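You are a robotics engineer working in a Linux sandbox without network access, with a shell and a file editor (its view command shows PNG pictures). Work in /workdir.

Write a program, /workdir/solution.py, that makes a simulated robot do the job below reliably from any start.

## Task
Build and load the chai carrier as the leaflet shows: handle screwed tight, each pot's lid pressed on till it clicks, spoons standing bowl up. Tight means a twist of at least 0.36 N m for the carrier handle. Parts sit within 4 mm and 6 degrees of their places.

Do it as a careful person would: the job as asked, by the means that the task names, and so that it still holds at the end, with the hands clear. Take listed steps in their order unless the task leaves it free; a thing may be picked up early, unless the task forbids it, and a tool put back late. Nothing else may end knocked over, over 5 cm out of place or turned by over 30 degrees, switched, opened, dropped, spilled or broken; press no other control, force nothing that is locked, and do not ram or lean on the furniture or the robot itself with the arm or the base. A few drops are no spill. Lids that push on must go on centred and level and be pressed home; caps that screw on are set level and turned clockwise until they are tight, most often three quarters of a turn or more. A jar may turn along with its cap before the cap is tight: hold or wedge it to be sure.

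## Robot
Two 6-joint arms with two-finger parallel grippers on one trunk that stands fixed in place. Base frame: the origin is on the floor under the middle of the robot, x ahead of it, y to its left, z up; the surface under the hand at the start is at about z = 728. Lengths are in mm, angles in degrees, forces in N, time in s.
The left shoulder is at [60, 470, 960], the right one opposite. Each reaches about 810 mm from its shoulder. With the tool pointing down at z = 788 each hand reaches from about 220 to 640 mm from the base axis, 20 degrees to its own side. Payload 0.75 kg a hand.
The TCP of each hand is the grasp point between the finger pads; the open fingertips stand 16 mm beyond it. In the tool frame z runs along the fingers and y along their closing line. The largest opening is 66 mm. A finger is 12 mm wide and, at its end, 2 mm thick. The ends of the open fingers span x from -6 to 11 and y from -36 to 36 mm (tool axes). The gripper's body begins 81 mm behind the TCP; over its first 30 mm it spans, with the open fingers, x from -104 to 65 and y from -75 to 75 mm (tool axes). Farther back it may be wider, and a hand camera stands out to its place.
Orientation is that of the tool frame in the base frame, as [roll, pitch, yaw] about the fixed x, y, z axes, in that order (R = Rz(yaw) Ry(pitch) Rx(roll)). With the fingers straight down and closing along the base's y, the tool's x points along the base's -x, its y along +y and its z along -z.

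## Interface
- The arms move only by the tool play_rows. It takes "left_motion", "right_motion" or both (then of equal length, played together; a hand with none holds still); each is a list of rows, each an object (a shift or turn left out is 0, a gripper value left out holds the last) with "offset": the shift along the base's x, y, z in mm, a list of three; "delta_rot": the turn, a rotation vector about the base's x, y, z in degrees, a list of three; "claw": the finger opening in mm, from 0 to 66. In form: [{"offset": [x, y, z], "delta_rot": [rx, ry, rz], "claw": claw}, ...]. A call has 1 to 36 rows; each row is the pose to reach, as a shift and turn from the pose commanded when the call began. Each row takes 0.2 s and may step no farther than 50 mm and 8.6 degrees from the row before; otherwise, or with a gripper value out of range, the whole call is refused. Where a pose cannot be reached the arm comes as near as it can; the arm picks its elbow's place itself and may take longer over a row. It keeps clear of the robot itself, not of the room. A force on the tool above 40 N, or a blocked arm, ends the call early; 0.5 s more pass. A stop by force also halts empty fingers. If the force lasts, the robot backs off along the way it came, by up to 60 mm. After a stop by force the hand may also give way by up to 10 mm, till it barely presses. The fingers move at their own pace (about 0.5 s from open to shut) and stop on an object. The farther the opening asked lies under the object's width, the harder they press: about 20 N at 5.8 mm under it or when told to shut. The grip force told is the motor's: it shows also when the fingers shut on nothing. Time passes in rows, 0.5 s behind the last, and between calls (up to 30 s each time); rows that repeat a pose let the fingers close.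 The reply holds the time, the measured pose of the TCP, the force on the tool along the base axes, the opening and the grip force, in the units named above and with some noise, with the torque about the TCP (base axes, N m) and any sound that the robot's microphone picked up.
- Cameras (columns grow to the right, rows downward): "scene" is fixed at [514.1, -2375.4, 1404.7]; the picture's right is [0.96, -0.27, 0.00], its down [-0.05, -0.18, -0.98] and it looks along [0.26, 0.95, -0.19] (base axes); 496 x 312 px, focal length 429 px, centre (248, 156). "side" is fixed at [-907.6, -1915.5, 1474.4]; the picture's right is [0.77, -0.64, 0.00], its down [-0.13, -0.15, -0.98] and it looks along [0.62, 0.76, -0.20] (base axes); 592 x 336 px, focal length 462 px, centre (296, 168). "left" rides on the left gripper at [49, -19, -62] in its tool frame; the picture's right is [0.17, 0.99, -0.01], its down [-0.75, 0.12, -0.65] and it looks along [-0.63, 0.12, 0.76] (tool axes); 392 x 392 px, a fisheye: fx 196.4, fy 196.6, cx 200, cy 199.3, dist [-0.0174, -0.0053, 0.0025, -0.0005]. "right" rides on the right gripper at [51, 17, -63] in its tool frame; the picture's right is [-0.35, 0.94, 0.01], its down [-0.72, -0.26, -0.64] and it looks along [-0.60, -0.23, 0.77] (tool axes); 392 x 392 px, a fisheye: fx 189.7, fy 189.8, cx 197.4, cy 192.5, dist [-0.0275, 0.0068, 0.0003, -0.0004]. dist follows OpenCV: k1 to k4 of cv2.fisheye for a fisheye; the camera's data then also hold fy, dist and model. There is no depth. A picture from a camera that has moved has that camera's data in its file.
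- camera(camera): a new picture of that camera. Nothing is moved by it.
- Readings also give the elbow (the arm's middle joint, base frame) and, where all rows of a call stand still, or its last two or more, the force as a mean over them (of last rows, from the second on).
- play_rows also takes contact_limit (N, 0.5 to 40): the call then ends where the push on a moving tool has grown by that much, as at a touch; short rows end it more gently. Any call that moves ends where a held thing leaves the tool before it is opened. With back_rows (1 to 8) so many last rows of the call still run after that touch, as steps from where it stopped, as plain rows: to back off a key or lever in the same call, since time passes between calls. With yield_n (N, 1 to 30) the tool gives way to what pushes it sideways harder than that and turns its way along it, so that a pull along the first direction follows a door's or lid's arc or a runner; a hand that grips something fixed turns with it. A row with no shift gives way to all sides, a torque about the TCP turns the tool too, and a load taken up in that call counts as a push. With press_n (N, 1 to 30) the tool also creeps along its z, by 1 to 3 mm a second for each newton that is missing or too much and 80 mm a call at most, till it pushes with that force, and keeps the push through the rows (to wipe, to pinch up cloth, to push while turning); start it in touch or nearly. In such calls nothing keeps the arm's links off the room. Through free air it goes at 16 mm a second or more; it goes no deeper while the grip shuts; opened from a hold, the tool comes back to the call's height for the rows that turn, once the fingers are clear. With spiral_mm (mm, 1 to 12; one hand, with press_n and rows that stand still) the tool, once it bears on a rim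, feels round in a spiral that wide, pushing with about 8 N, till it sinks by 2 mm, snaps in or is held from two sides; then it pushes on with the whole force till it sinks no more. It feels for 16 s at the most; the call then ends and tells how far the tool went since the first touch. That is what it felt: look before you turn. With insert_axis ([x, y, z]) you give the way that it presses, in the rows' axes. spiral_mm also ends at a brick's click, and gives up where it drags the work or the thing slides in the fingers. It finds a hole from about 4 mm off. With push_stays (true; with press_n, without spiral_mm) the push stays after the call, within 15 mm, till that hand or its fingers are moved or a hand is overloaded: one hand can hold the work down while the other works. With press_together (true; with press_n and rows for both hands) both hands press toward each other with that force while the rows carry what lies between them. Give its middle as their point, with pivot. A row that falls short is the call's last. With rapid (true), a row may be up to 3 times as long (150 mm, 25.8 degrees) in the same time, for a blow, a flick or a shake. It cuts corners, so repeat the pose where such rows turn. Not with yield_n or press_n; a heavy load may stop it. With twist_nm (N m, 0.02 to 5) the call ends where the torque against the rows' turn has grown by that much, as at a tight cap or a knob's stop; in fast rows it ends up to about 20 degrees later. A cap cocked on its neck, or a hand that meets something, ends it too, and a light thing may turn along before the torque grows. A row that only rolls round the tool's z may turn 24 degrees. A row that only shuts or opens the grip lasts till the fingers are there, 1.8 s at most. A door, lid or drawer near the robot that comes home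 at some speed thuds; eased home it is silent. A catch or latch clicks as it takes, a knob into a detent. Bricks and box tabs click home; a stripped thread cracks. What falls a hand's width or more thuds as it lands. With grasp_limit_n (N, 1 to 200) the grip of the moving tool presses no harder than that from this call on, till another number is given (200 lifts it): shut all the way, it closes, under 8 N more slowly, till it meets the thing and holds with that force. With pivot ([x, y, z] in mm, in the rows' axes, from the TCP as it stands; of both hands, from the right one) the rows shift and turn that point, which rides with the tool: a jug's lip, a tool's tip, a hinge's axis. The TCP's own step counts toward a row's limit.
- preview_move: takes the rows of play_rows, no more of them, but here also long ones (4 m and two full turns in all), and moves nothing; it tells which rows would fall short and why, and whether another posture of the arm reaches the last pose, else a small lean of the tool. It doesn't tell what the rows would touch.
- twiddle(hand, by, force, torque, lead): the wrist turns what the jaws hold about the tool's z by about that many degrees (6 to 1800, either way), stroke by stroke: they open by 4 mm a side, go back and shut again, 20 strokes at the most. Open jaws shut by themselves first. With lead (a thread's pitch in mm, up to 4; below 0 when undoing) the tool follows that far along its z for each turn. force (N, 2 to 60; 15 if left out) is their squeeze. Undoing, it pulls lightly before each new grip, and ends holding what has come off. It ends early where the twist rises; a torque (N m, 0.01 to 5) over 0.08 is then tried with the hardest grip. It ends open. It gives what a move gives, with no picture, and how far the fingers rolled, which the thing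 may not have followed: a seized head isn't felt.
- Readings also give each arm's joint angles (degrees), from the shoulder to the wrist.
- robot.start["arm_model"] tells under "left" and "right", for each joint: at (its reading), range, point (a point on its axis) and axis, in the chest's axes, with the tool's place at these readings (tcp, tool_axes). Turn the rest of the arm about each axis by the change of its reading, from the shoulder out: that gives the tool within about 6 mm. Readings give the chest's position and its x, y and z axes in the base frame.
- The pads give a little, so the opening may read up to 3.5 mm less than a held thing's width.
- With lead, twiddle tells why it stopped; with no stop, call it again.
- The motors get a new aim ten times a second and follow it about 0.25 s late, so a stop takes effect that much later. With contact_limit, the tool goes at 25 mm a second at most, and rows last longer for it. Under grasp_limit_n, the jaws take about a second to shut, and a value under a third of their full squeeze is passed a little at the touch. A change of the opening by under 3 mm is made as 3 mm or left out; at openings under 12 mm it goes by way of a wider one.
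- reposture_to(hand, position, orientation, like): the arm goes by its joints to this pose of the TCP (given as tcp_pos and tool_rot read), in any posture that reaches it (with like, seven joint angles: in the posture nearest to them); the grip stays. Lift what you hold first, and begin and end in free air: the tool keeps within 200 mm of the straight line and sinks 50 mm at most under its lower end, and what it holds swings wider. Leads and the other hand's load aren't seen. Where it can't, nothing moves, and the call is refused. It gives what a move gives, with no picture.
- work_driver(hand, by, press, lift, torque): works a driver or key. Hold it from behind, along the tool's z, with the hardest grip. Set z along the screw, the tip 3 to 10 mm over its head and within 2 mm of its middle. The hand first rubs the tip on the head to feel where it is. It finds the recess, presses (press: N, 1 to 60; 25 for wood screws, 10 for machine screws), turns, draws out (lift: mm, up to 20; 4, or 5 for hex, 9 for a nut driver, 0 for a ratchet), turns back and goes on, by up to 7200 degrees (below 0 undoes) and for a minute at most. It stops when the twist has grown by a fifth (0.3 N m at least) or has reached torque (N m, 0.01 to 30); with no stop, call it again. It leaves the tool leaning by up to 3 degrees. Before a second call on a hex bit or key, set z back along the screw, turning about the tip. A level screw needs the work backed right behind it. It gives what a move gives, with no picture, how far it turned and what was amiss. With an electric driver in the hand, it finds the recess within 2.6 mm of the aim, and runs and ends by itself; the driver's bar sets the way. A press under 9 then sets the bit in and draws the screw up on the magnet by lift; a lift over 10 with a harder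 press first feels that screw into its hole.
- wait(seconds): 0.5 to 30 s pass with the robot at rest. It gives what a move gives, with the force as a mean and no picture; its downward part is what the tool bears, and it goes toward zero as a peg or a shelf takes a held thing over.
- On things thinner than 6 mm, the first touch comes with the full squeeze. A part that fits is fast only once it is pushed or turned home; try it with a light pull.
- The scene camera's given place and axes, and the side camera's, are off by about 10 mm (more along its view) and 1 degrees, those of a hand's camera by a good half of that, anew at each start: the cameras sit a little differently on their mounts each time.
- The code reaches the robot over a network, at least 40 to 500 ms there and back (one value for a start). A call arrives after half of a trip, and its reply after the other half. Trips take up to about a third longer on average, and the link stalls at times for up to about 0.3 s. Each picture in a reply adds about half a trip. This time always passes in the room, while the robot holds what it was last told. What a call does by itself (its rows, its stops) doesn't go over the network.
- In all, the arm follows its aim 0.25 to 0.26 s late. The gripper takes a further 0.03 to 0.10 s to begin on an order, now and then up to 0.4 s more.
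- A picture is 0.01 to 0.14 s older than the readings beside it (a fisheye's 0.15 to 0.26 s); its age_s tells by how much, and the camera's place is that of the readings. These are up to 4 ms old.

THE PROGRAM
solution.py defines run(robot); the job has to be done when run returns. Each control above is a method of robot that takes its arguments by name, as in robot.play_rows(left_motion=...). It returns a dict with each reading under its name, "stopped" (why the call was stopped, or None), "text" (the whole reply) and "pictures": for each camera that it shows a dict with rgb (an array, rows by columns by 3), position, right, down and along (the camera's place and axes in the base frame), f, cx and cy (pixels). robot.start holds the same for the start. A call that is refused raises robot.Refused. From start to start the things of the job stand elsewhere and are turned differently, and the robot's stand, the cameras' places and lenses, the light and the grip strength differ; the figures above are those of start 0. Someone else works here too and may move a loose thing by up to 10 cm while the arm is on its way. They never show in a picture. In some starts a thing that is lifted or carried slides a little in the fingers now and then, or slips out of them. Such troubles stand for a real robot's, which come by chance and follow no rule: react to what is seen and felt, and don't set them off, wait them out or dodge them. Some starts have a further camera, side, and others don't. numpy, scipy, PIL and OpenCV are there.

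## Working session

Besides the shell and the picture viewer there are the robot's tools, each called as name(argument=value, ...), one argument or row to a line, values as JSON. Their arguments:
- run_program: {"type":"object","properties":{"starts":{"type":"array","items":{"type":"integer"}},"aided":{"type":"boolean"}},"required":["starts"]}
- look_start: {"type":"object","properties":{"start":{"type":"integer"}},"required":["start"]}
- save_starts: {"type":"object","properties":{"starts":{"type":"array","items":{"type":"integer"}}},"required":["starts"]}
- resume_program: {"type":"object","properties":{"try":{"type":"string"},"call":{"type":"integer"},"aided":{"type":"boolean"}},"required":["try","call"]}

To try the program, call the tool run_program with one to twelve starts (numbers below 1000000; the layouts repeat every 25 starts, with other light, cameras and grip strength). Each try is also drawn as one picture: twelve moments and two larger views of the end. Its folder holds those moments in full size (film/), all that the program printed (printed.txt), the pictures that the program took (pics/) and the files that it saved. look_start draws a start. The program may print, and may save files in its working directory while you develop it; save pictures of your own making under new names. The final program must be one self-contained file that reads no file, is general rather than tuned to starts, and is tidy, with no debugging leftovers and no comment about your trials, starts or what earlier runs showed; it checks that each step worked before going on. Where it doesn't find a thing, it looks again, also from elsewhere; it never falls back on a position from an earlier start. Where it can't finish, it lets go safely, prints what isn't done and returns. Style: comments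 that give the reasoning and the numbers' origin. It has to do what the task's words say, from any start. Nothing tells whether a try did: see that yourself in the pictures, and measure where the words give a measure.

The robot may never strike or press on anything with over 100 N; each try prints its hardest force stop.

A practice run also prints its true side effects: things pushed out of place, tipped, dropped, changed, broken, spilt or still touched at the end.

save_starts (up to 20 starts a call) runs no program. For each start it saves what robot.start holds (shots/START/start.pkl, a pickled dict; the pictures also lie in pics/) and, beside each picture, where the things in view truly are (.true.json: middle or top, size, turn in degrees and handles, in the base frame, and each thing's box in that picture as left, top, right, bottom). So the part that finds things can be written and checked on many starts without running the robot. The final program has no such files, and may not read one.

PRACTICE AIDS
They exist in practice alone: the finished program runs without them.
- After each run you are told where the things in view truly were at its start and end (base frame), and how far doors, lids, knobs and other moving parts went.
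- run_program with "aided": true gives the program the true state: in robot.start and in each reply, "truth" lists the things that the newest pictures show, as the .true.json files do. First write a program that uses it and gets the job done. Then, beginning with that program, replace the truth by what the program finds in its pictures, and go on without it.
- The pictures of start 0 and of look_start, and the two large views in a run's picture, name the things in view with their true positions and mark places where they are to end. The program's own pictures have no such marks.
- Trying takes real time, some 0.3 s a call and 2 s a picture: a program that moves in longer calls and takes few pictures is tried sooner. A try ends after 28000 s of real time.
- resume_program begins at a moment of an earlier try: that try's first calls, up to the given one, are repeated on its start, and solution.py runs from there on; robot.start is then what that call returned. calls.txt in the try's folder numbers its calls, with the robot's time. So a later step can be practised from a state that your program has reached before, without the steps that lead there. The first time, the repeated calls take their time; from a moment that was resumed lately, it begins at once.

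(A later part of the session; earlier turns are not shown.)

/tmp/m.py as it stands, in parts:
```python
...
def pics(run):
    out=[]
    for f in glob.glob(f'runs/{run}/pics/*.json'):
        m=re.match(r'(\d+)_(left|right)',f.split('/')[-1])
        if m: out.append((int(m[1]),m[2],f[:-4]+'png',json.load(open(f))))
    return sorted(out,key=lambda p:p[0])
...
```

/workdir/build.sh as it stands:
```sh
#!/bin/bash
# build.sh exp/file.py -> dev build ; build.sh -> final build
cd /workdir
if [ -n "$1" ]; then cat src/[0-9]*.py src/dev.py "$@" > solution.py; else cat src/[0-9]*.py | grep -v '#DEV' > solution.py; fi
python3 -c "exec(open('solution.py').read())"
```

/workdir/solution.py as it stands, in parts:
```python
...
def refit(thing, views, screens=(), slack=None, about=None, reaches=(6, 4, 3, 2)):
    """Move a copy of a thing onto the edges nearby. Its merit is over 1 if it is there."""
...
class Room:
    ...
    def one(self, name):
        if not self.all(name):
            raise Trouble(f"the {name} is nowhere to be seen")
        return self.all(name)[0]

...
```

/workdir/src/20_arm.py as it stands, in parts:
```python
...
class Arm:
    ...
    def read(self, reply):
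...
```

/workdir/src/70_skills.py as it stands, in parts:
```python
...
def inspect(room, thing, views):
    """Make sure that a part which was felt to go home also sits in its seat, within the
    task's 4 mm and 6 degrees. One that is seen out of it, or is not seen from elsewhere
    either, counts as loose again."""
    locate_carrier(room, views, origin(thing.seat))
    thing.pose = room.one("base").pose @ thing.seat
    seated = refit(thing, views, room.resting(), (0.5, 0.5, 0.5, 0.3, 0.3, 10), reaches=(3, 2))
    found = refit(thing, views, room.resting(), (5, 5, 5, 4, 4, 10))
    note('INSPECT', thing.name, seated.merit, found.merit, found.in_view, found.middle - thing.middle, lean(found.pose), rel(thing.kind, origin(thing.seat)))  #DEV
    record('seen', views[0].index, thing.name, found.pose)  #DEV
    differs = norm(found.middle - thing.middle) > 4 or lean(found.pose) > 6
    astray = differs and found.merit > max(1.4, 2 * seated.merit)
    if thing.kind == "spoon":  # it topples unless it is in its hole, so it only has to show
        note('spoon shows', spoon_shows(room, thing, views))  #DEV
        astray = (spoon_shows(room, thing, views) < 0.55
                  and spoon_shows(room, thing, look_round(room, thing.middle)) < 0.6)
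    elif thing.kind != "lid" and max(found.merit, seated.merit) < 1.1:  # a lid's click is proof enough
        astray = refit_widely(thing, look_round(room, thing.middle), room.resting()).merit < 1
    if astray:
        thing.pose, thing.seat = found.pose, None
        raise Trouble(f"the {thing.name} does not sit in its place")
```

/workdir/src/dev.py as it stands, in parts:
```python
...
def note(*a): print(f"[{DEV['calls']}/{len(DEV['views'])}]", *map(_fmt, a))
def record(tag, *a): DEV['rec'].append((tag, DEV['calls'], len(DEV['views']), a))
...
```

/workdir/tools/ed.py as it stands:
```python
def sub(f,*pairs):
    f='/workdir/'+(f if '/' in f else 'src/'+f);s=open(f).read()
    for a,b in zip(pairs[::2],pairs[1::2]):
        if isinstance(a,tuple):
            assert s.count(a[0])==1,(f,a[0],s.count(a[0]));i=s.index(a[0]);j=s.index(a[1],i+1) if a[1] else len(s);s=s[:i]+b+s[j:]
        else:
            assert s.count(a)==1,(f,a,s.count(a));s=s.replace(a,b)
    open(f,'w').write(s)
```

```bash
cd /workdir; sed -n 120,216p src/70_skills.py; sed -n 240,277p src/70_skills.py; sed -n 393,462p src/70_skills.py; ls -d runs/*095* ; d=$(ls -d runs/*095*660165* 2>/dev/null); echo $d; cat /tmp/m.py
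```

```text
def pushing(arm, force):
    """The change of the motors' aims that makes the hand push with a force."""
    slope = slopes_of(lambda q: origin(arm.true_pose(q)), arm.q)[1]
    return np.degrees(np.degrees(force @ slope) / 1000 / JOINT_STIFFNESS)


def hangs_lower(arm, by):
    arm.in_hand = inv(arm.pose) @ shift(-by * Z) @ arm.pose @ arm.in_hand


def enter(arm, rim):
    """Lower what is held through the pose at which it meets the rim of its seat; tells whether
    it went in. Where it lands on the rim, feel round in widening circles with a light push."""
    if arm.held.kind == "spoon":
        return enter_tip(arm, rim)
    radii = (1.2, 2.2, 3.2) if arm.held.kind == "lid" else (1.0, 1.8, 2.6, 3.5, 4.5)
    arm.settle(shift(3.5 * Z) @ rim, within=0.6)
    note('over', origin(arm.pose) - origin(rim))  #DEV
    arm.move(shift(-6.5 * Z) @ rim, step=2.5)
    for radius in (*radii, None):
        off = origin(arm.pose) - origin(rim)
        note('enter', radius, off, *feel(arm)[:1])  #DEV
        if off[2] < -3.8 or radius is None:
            break
        spots = np.vstack([radius * heading(np.arange(0, 361, 40) + 100 * radius), 0 * Z])
        arm.follow(arm.solve(shift(spots + off[2] * Z) @ rim)[0], effort=pushing(arm, -4 * Z))
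    if off[2] > 0:  # it met the rim that much too early
        hangs_lower(arm, off[2] + 1)
    return off[2] < -3.8


def enter_tip(arm, rim):
    """A spoon cannot feel round: its tip would stick, and it would swing in the fingers. It goes in
    freely, with the force reading 6 N at most, or not at all; then its landing tells where the tip is."""
    def height():
        return (origin(arm.pose) - origin(rim))[2]

    lowest = np.inf
    for _ in range(2):
        arm.settle(shift(3.5 * Z) @ rim, within=0.6, tries=1)
        lowest = min(lowest, height())
    note('near', lowest, origin(arm.pose) - origin(rim), *feel(arm)[:1])  #DEV
    if lowest < 6.5:  # else it has landed already
        arm.settle(shift(3.5 * Z) @ rim, within=0.6, tries=3)
        for depth, step, least_push in ((6.5, 2.5, -np.inf), (16.5, 5, 7)):
            arm.move(shift(-depth * Z) @ rim, step=step)
            note('enter', depth, origin(arm.pose) - origin(rim), *feel(arm)[:1])  #DEV
            push = arm.reply[arm.side + "_wrist_force"][2]
            if height() > 2.7 - depth and push > least_push:
                break
            if push >= 12:  # the hand got down only since the spoon gave way in the fingers
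                return False
        else:
            return True
    if height() > 0:
        hangs_lower(arm, height() + 1)
    else:  # a tip that lands late is nearer along the camera's line of sight
        sight = unit(origin(arm.mount) - origin(arm.in_hand))
        arm.in_hand = shift(-(height() + 0.2) * sight / max(arm.pose[2, :3] @ sight, 0.5)) @ arm.in_hand
    return False


def lower(arm, goal, beyond=3.0):
    """Go down till what is held rests, a little at a time so that nothing is forced. Gives
    how far above the goal the hand has stopped."""
    height = (origin(arm.pose) - origin(goal))[2]
    for aim in np.linspace(height, -beyond, int(abs(height) / 15) + 2)[1:]:
        arm.move(shift(aim * Z) @ goal, step=5)
        height = (origin(arm.pose) - origin(goal))[2]
        if height > aim + 6:
            break
    return height


def centre(arm, goal):
    """A glass or pot has up to 3 mm of play in its hole. Where the hand has strayed in setting
    it down, ease it up and set it down again, aiming off by as much."""
    aim = 0 * Z
    for _ in range(4):
        off = origin(arm.pose) - origin(goal)
        if norm(off[:2]) < 1:
            break
        aim = aim - 0.7 * off * [1, 1, 0]
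        arm.move(shift(aim + (off[2] + 4) * Z) @ goal)
        arm.move(shift(aim + min(off[2] - 1.5, -1) * Z) @ goal, step=3)


# A spoon is let go once its tip is 5 mm into the socket, since the hand has no room lower down.
SPOON_SEAT, SPOON_SLIDE = 6.0, 8.0
THREAD_START = PLATE_SEAT + 5  # the handle drops this far onto the stud before it has to be turned
# How far above its seat a part meets the rim of the hole, the stud, or the pot.
ENTRY = {"glass": PLATE_SEAT - TRAY_FLOOR, "pot": PLATE_SEAT - TRAY_FLOOR,
         "spoon": PLATE_SEAT - SPOON_SEAT - SPOON_SLIDE,
         "sleeve": STUD_TOP - TRAY_FLOOR, "handle": STUD_TOP - THREAD_START, "lid": 8}


def hover(room, arm, seats):
    """Bring what is held over its seat, and look at both till nothing is left to correct.
    Gives the seat, turned as suits the hand."""
    base, kind, seen = room.one("base"), arm.held.kind, False
    above = (ENTRY[kind] + (30 if kind == "spoon" else 14)) * Z  # its tip has to show clear of the hole
    aside = 0 * Z
    for _ in range(5):
        seat = inv(base.pose) @ best_place(room, arm, base.pose @ seats)
        seats = seats[axis_of(seats, 0) @ axis_of(seat, 0) > 0.8]
        over = base.pose @ shift(aside + above) @ seat
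        if kind == "spoon":
            skirt_bar(room, arm, over)
        room.travel(arm, arm.solve(over @ inv(arm.in_hand))[0])
        view = check_hold(room, arm)
        seen |= locate_carrier(room, [view], origin(seat) + ENTRY[kind] * Z)
        record('carrier', view.index, room.top_of_carrier().name, room.top_of_carrier().pose)  #DEV
        left = untwist(inv(base.pose @ shift(above) @ seat) @ arm.held.pose)
        if seen and norm(left[:3]) < 8 and norm(left[3:]) < 5:
            return seat
        if aside.any() and not seen:
            raise Trouble("the carrier is not where it was")
        aside = 35 * Z * (not seen)  # from higher up it hides less of the carrier
    raise Trouble(f"the {arm.held.name} does not keep still in the fingers")


def release(arm, wider=12):
    """Open a little and draw the fingers back, as far as the arm can."""
    if arm.held:
        arm.let_go()
    arm.grip(arm.width + wider)
    for back in (BACK, BACK * 0.7, BACK * 0.4):
        path = arm.straight(arm.pose @ shift(-back * Z), step=10)
        if path:
            arm.follow(path)
            break


def seated_at(room, name, spot):
    return [thing for thing in room.all(name) if thing.seat is not None and norm(origin(thing.seat) - spot) < 10]


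def on_stud(room, arm):
    """Whether the held handle has gone down over the stud. That takes a look: the hand sinks as
    far where the socket goes beside the stud, or where the handle slides up between the pads."""
    seen = locate_carrier(room, [check_hold(room, arm)], STUD_TOP * Z)
    off = apply(inv(room.one("base").pose), origin(arm.held.pose)) - THREAD_START * Z
    note('ON STUD', seen, off)  #DEV
    return seen and norm(off[:2]) < 6 and off[2] < ENTRY["handle"] / 2


def insert(room, name, spot):
    """Fetch a part and lower it into its seat at a spot of the carrier."""
    if seated_at(room, name, spot):
        return
    slide = SPOON_SLIDE * Z * (name == "spoon")
    seats = shift(spot + slide) @ ANY_TURN
    thing = choose(room, name, room.one("base").pose @ seats)
    arm = fetch(room, thing, seats)
    for aim in SPOON_AIMS if name == "spoon" else AIMS:
        seat = hover(room, arm, seats)
        goal = shift(aim) @ room.one("base").pose @ seat @ inv(arm.in_hand)
        rim = shift(ENTRY[thing.kind] * Z) @ goal
        arm.heard = ""
        home = enter(arm, rim)
        if home and thing.kind == "lid":
            press_on(arm)
        elif home:
            beyond = 0.5 if thing.kind == "spoon" else 3
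            home = lower(arm, goal, beyond) < max(4, 0.2 * ENTRY[thing.kind])
        if home and thing.kind == "handle":
            home = on_stud(room, arm)
        if home and thing.kind in ("glass", "pot", "lid"):
            centre(arm, goal)
        note('down', home, origin(arm.pose) - origin(goal), rel(thing.kind, spot))  #DEV
        if home:
            thing.seat = shift(-slide) @ seat
            release(arm)
            return inspect(room, thing, [arm.look()])
        arm.move(shift(14 * Z) @ rim, step=8)
    raise Trouble(f"the {thing.name} does not go into its place")


def press_on(arm):
    """Press a lid ever harder till it snaps home, which takes 25 N at most."""
    def snapped():
        return "snap" in arm.heard or "click" in arm.heard

    start = arm.pose
    for force in range(6, 43, 4):  # the joints' friction takes up part of it
        note('press', force, origin(arm.pose) - origin(start), *feel(arm)[:2])  #DEV
        if snapped() or arm.reply[arm.side + "_wrist_force"][2] > 33:  # the robot stops at 40
            break
        arm.follow([arm.q], effort=pushing(arm, -force * Z))
    arm.guess_command()  # ease off outright: a hard push may have reset the command unannounced
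    arm.fix_command()
    note('eased', origin(arm.pose) - origin(start), *feel(arm)[:2])  #DEV
    if not snapped():
        arm.move(shift(25 * Z) @ start, step=8)
        raise Trouble(f"the {arm.held.name} does not click home")


def spoon_shows(room, spoon, views):
    """How clearly a spoon is seen to stand in its hole: about 1.2 if it does, 0.4 if not."""
    foot = origin(spoon.pose)
    return spoon_at(foot, views, room.resting(spoon)).merit * np.max(stems(views, patch(foot, 3), room.table))


runs/095_start600000
runs/095_start610029
runs/095_start620055
runs/095_start630081
runs/095_start640107
runs/095_start650133
runs/095_start660165
runs/095_start670192
runs/095_start680218
runs/095_start690245
runs/095_start700271
runs/095_start710297
runs/095_start660165
import glob,json,re,sys,cv2,numpy as np
def pics(run):
    out=[]
    for f in glob.glob(f'runs/{run}/pics/*.json'):
        m=re.match(r'(\d+)_(left|right)',f.split('/')[-1])
        if m: out.append((int(m[1]),m[2],f[:-4]+'png',json.load(open(f))))
    return sorted(out,key=lambda p:p[0])
def sheet(ps,name,n=6):
    ims=[]
    for c,s,f,j in ps:
        im=np.ascontiguousarray(cv2.imread(f)[::-1,::-1][90:390,46:346]);cv2.putText(im,f'{c} {s}',(3,14),0,.5,(0,255,255));ims.append(im)
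    while len(ims)%n: ims.append(0*ims[0])
    cv2.imwrite(name,np.vstack([np.hstack(ims[i:i+n]) for i in range(0,len(ims),n)]))
P=pics('095_start670192');sheet([p for p in P if 735<=p[0]][:24],'view/a095.png')
print([(c,s[0],np.round(j['position']).tolist()) for c,s,f,j in P if 735<=c<900])
P=pics('095_start660165')
print([(c,s[0],np.int32(j['position']).tolist()) for c,s,f,j in P if 520<=c])
sheet([p for p in P if 545<=p[0]][:12]+P[-18:],'view/b095.png')
```

```bash
cd /workdir; awk '$1+0>=645 && $1+0<=665' runs/095_start660165/calls.txt | cut -c1-260; head -3 runs/095_start660165/calls.txt | cut -c1-200; cat > /tmp/n.py <<'E'
import sys; sys.argv=['']
src=open('/tmp/m.py').read().split("P=pics(")[0]; exec(src)
P=pics('095_start660165')
sel=[p for p in P if 640<=p[0]<=670]+[p for p in P if 840<=p[0]<=880]
print([(c,s) for c,s,f,j in sel])
ims=[]
for c,s,f,j in sel[:8]:
    im=cv2.resize(cv2.imread(f)[::-1,::-1],None,fx=1.25,fy=1.25,interpolation=cv2.INTER_CUBIC);cv2.putText(im,f'{c} {s}',(3,14),0,.5,(0,255,255));ims.append(im)
while len(ims)%4: ims.append(0*ims[0])
cv2.imwrite('view/c095.png',np.vstack([np.hstack(ims[i:i+4]) for i in range(0,len(ims),4)]))
E
python3 /tmp/n.py; grep -h "^down\| down " runs/094*/printed.txt | head -40
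```

```text
645 1147.4 s play_rows
646 1148.5 s play_rows
647 1150.3 s play_rows
648 1151.9 s play_rows
649 1153.5 s play_rows
650 1154.5 s play_rows
651 1155.9 s play_rows
652 1156.9 s play_rows
653 1158.3 s play_rows
654 1159.6 s play_rows
655 1161.4 s play_rows
656 1161.5 s camera
657 1173.2 s play_rows
658 1174.4 s play_rows
659 1175.6 s play_rows
660 1180.3 s play_rows
661 1180.4 s camera
662 1181.7 s play_rows
663 1183.5 s play_rows
664 1185.2 s play_rows
665 1187.3 s play_rows
1 0.8 s reposture_to
2 1.6 s reposture_to
3 4.7 s play_rows
[(642, 'left'), (645, 'left'), (651, 'left'), (654, 'left'), (661, 'left'), (666, 'left'), (843, 'right'), (854, 'right'), (864, 'left'), (878, 'left')]
[115/44] down True [1.8 2.  2.1] [(array([-0.1,  1. ]), 5.0, 1)]
[277/83] down True [-0.2 -1.9 -0.1] [(array([0., 0.]), 47.0, 0)]
[493/89] down True [-0.7  0.7  0.9] [(array([49.6, 39.3]), 5.0, 0)]
[515/93] down True [-0.2  0.9  0.5] [(array([ 48.4, -41.4]), 5.0, 1)]
[540/97] down True [ 0.5 -0.3  0.8] [(array([-50.3,  40.2]), 5.0, 0)]
[574/101] down True [0.7 0.9 0.4] [(array([-50.6, -39.5]), 5.0, 0)]
[597/105] down True [0.3 0.1 0.4] [(array([-128.8,   39.6]), 5.0, 0)]
[620/109] down True [ 0.   0.9 -0.3] [(array([-129.,  -41.]), 5.0, 0)]
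[673/117] down True [ 0.2 -1.2  0.9] [(array([129.,  41.]), 5.0, 0)]
[714/126] down True [-0.3  0.2 -1. ] [(array([126.9, -40.8]), 5.0, 0)]
[751/130] down True [-1.3 -0.2 -1.3] [(array([127.1,  39.8]), 66.0, 0)]
[775/134] down True [ 0.5  0.6 -1.9] [(array([127.8, -39.7]), 66.0, 0)]
[797/138] down True [ 0.5 -0.3 -0.6] [(array([ 0. , 57.4]), 14.0, 0)]
[824/142] down True [-0.1  1.5  2.9] [(array([ -0.9, -58.5]), 18.0, 1)]
[132/48] down True [ 3.6 -1.8  1.8] [(array([-0.1,  1. ]), 5.0, 0)]
[256/76] down True [ 0.6 -0.9  0.5] [(array([ 0., -0.]), 47.0, 0)]
[469/82] down True [0.7 0.1 0.3] [(array([49.6, 41.2]), 5.0, 0)]
[501/86] down True [ 1.3 -0.   0.3] [(array([ 50.3, -37.8]), 5.0, 0)]
[527/90] down True [ 0.8 -0.6  0.6] [(array([-49.7,  40. ]), 5.0, 0)]
[550/94] down True [-0.6 -0.7  0.9] [(array([-48.4, -42. ]), 5.0, 0)]
[584/98] down True [ 1.1 -0.4 -0.4] [(array([-127.8,   39.4]), 5.0, 0)]
[612/102] down True [-0.4  0.6  0.6] [(array([-127.7,  -41.8]), 5.0, 1)]
[661/110] down True [-0.1  1.2  1.6] [(array([126.9,  40.6]), 5.0, 0)]
[688/114] down True [-0.2 -0.3 -0.5] [(array([128.9, -40.2]), 5.0, 0)]
[719/118] down True [-0.4 -0.7 -0.5] [(array([129.,  40.]), 66.0, 1)]
[745/122] down True [-0.7  0.2 -0.5] [(array([129.1, -41.2]), 66.0, 0)]
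[770/126] down True [-0.1  0.7 -2.9] [(array([ 0.9, 58. ]), 12.0, 1)]
[796/130] down True [-0.1 -1.7 -3.1] [(array([  1.2, -58.7]), 10.0, 1)]
[112/44] down True [0.4 0.7 1.5] [(array([-0.,  0.]), 5.0, 1)]
[267/80] down True [0.5 0.1 0.9] [(array([0., 0.]), 47.0, 0)]
[471/86] down True [ 0.3 -1.5  0.1] [(array([50.4, 39.6]), 5.0, 0)]
[501/90] down True [-0.1 -0.4  0.6] [(array([ 49. , -40.7]), 5.0, 1)]
[534/94] down True [-0.6 -0.5  0.3] [(array([-49.8,  38.6]), 5.0, 0)]
[562/98] down True [ 1.6 -0.9  0.7] [(array([-49.4, -39.5]), 5.0, 0)]
[585/102] down True [-0.4 -0.5  0.1] [(array([-128. ,   39.2]), 5.0, 0)]
[610/106] down True [0.5 0.2 0.3] [(array([-128.5,  -40.1]), 5.0, 0)]
[649/114] down True [0.8 0.5 0.7] [(array([126.5,  39.9]), 5.0, 0)]
[674/118] down True [ 0.1 -0.8 -1.3] [(array([127.2, -41.2]), 5.0, 0)]
[702/122] down True [ 0.8 -0.1  2.5] [(array([124.5,  40.8]), 66.0, 0)]
[727/126] down True [-0.5 -0.7 -0.8] [(array([128.2, -41.2]), 66.0, 0)]
```

View /workdir/view/c095.png

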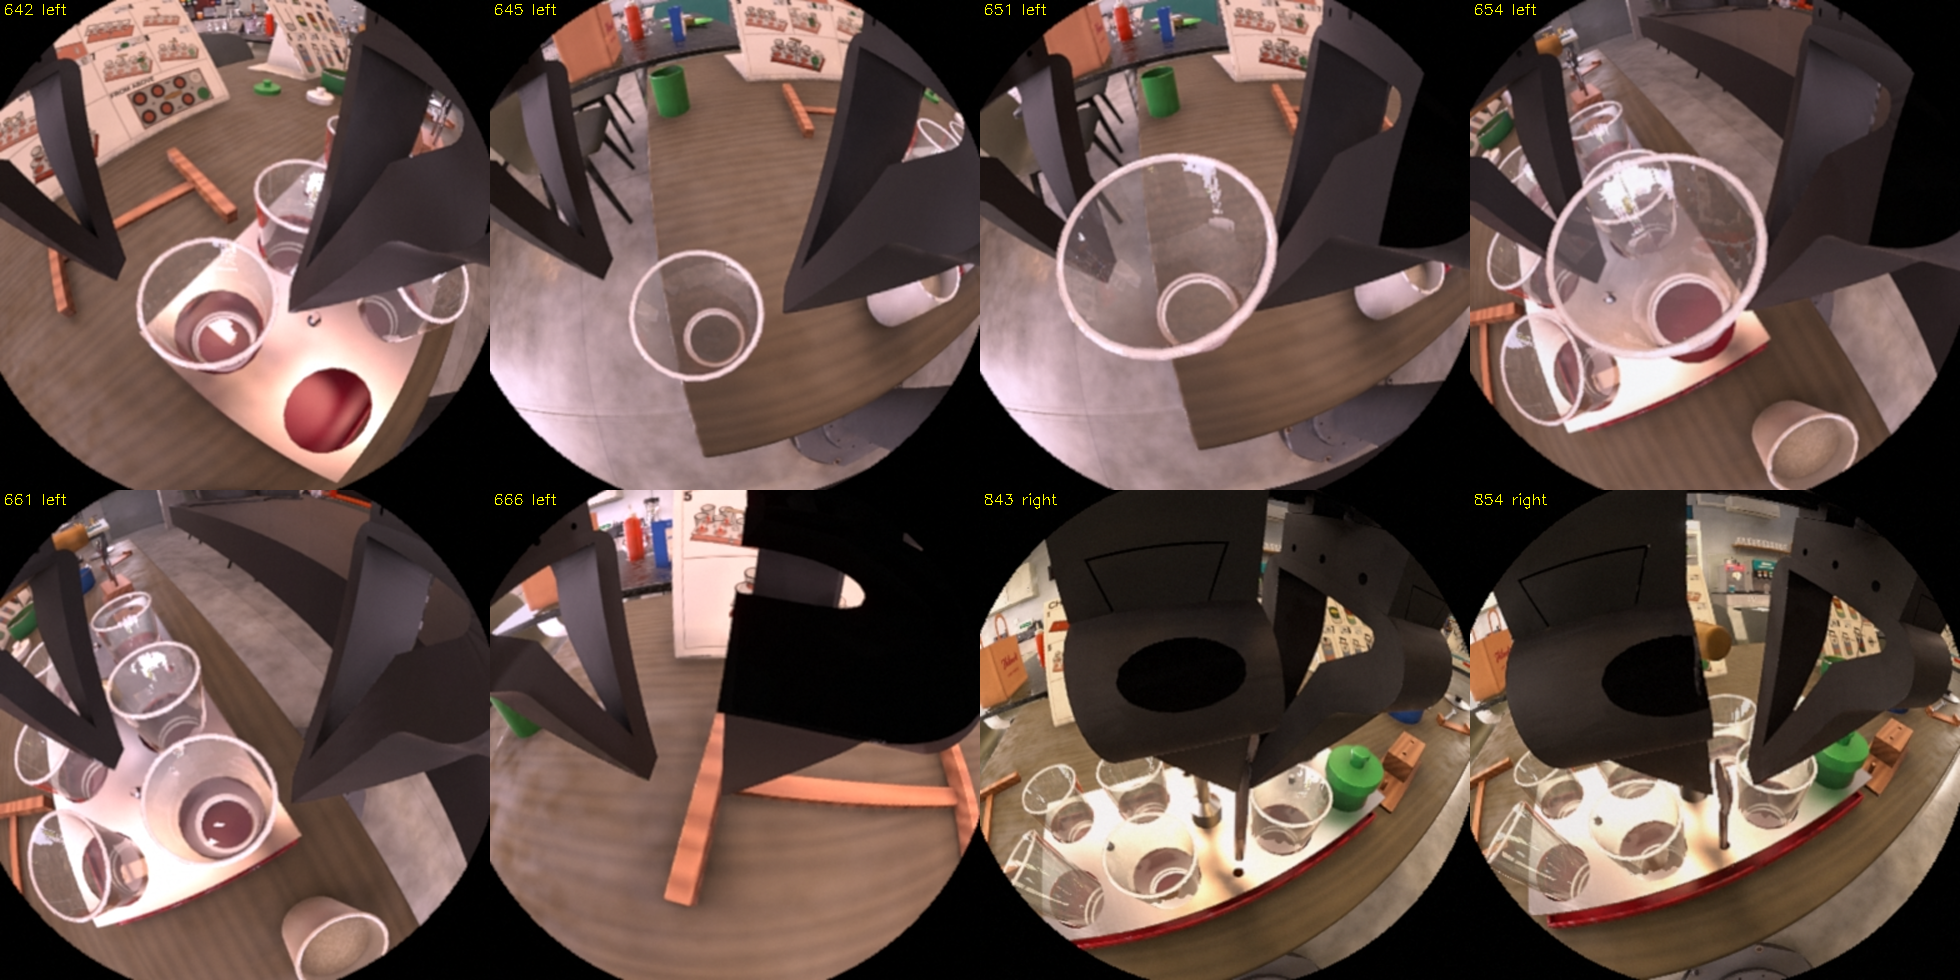

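```bash
cd /workdir/tools; cat > e.py <<'E'
from ed import *
sub('70_skills.py',
'''    thing.pose = room.one("base").pose @ thing.seat
    seated = refit(''',
'''    thing.pose = room.one("base").pose @ thing.seat
    if thing.kind == "lid":  # its click is proof enough, and a new grip on it would lift the pot
        return
    seated = refit(''',
'''    elif thing.kind != "lid" and max(found.merit, seated.merit) < 1.1:  # a lid's click is proof enough
''',
'''    elif max(found.merit, seated.merit) < 1.1:
''')
E
python3 e.py; cd ..; ./build.sh; diff final_095.py solution.py; python3 -c "import ast;ast.parse(open('solution.py').read())"; cat > /tmp/n.py <<'E'
src=open('/tmp/m.py').read().split("P=pics(")[0]; exec(src)
P=pics('095_start660165')
sel=[p for p in P if 860<=p[0] and p[1]=='left']
print([(c,s) for c,s,f,j in sel])
ims=[]
for c,s,f,j in sel[:8]:
    im=cv2.resize(cv2.imread(f)[::-1,::-1],None,fx=1.25,fy=1.25,interpolation=cv2.INTER_CUBIC);cv2.putText(im,f'{c} {s}',(3,14),0,.5,(0,255,255));ims.append(im)
while len(ims)%4: ims.append(0*ims[0])
cv2.imwrite('view/d095.png',np.vstack([np.hstack(ims[i:i+4]) for i in range(0,len(ims),4)]))
E
python3 /tmp/n.py
```

```text
2247a2248,2249
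>     if thing.kind == "lid":  # its click is proof enough, and a new grip on it would lift the pot
>         return
2255c2257
<     elif thing.kind != "lid" and max(found.merit, seated.merit) < 1.1:  # a lid's click is proof enough
---
>     elif max(found.merit, seated.merit) < 1.1:
[(864, 'left'), (878, 'left'), (891, 'left'), (907, 'left'), (910, 'left'), (915, 'left'), (918, 'left'), (923, 'left'), (925, 'left'), (927, 'left'), (939, 'left'), (949, 'left'), (951, 'left'), (961, 'left'), (963, 'left'), (965, 'left')]
```

View /workdir/view/d095.png

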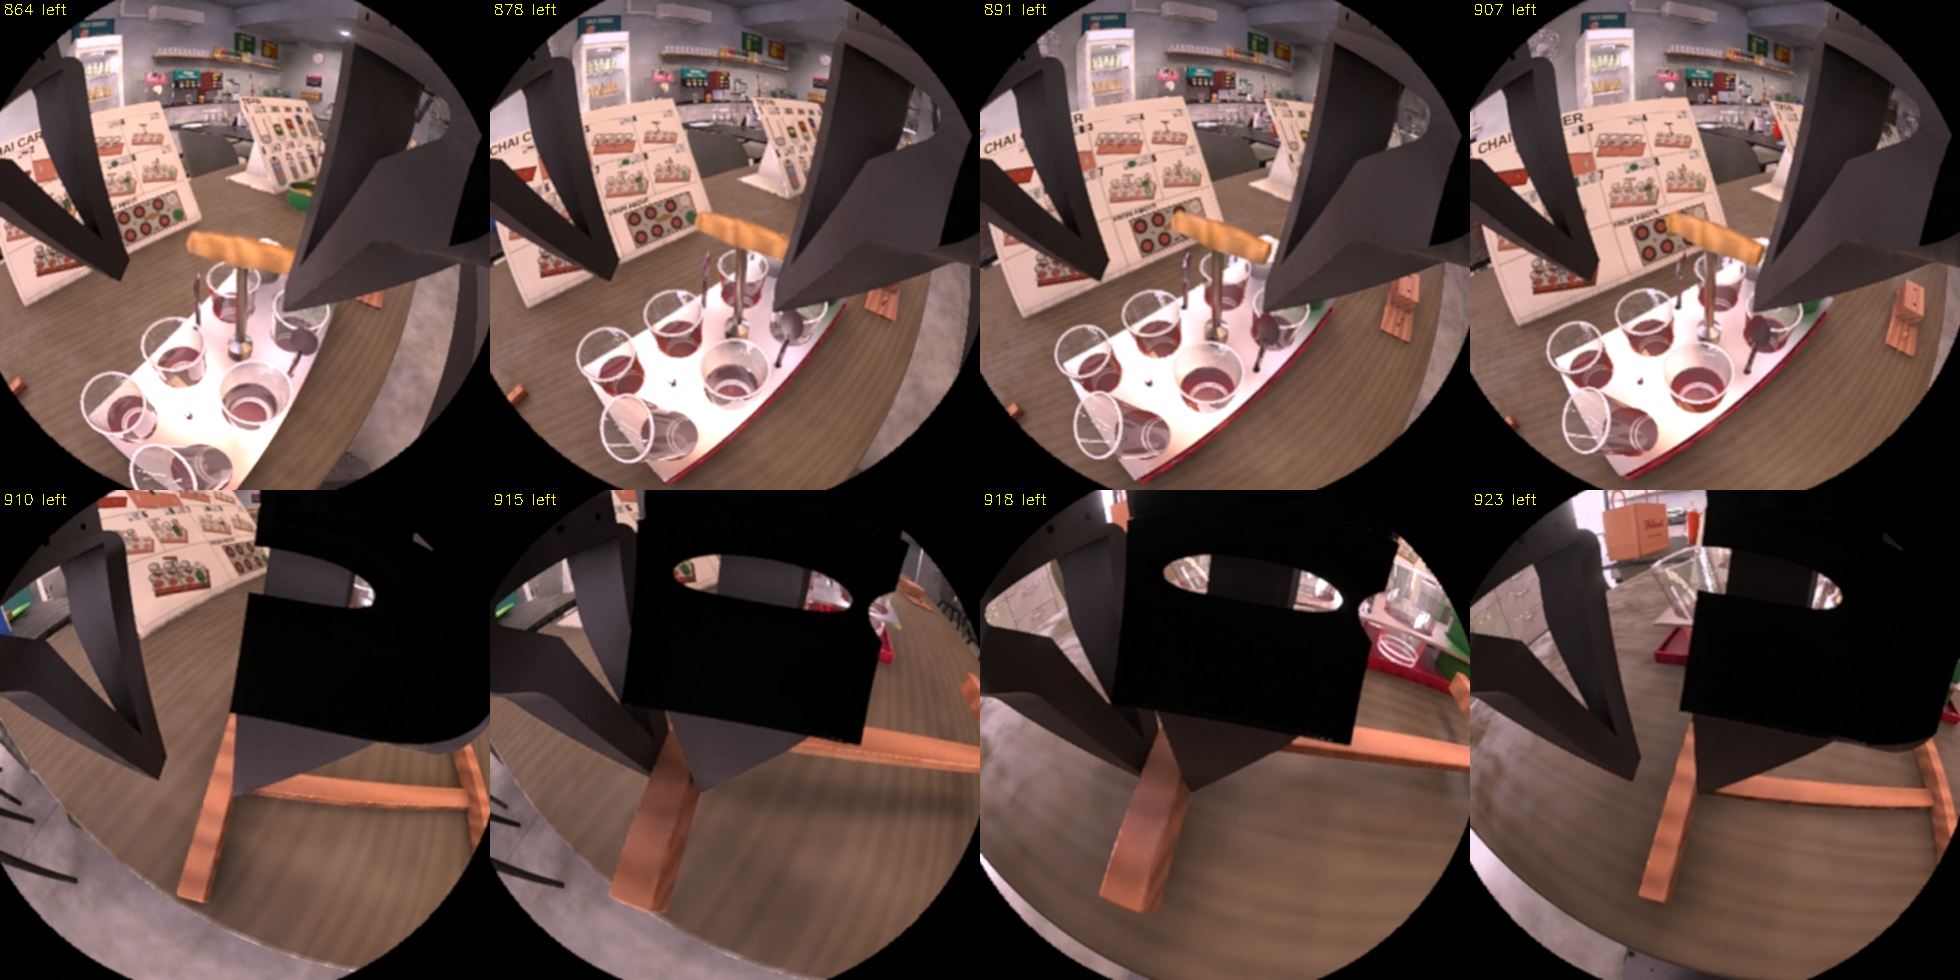

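```bash
cd /workdir; diff final_095.py solution.py; grep -c "DEV\|note(\|record(" solution.py; awk 'length>120' solution.py | wc -l; cp solution.py final_096.py; ls runs/095_start660165; ls runs/095_start660165/pics | grep png | awk -F_ '$1>=661 && $1<=843' | tr '\n' ' '; cat runs/095_start660165/printed.txt
```

```text
2247a2248,2249
>     if thing.kind == "lid":  # its click is proof enough, and a new grip on it would lift the pot
>         return
2255c2257
<     elif thing.kind != "lid" and max(found.merit, seated.merit) < 1.1:  # a lid's click is proof enough
---
>     elif max(found.merit, seated.merit) < 1.1:
0
0
calls.txt
film
film.png
pics
printed.txt
solution.py
661_left.png 666_left.png 671_left.png 674_left.png 679_left.png 684_right.png 691_right.png 694_right.png 708_right.png 713_left.png 718_left.png 721_left.png 726_left.png 733_right.png 738_right.png 741_right.png 752_right.png 756_right.png 765_right.png 767_right.png 780_right.png 783_right.png 791_right.png 794_right.png 803_right.png 806_right.png 815_right.png 818_right.png 830_right.png 834_right.png 839_right.png 843_right.png Trouble with the sleeve on the stud: the sleeve is not where it should be.
The carrier is built and loaded.
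```

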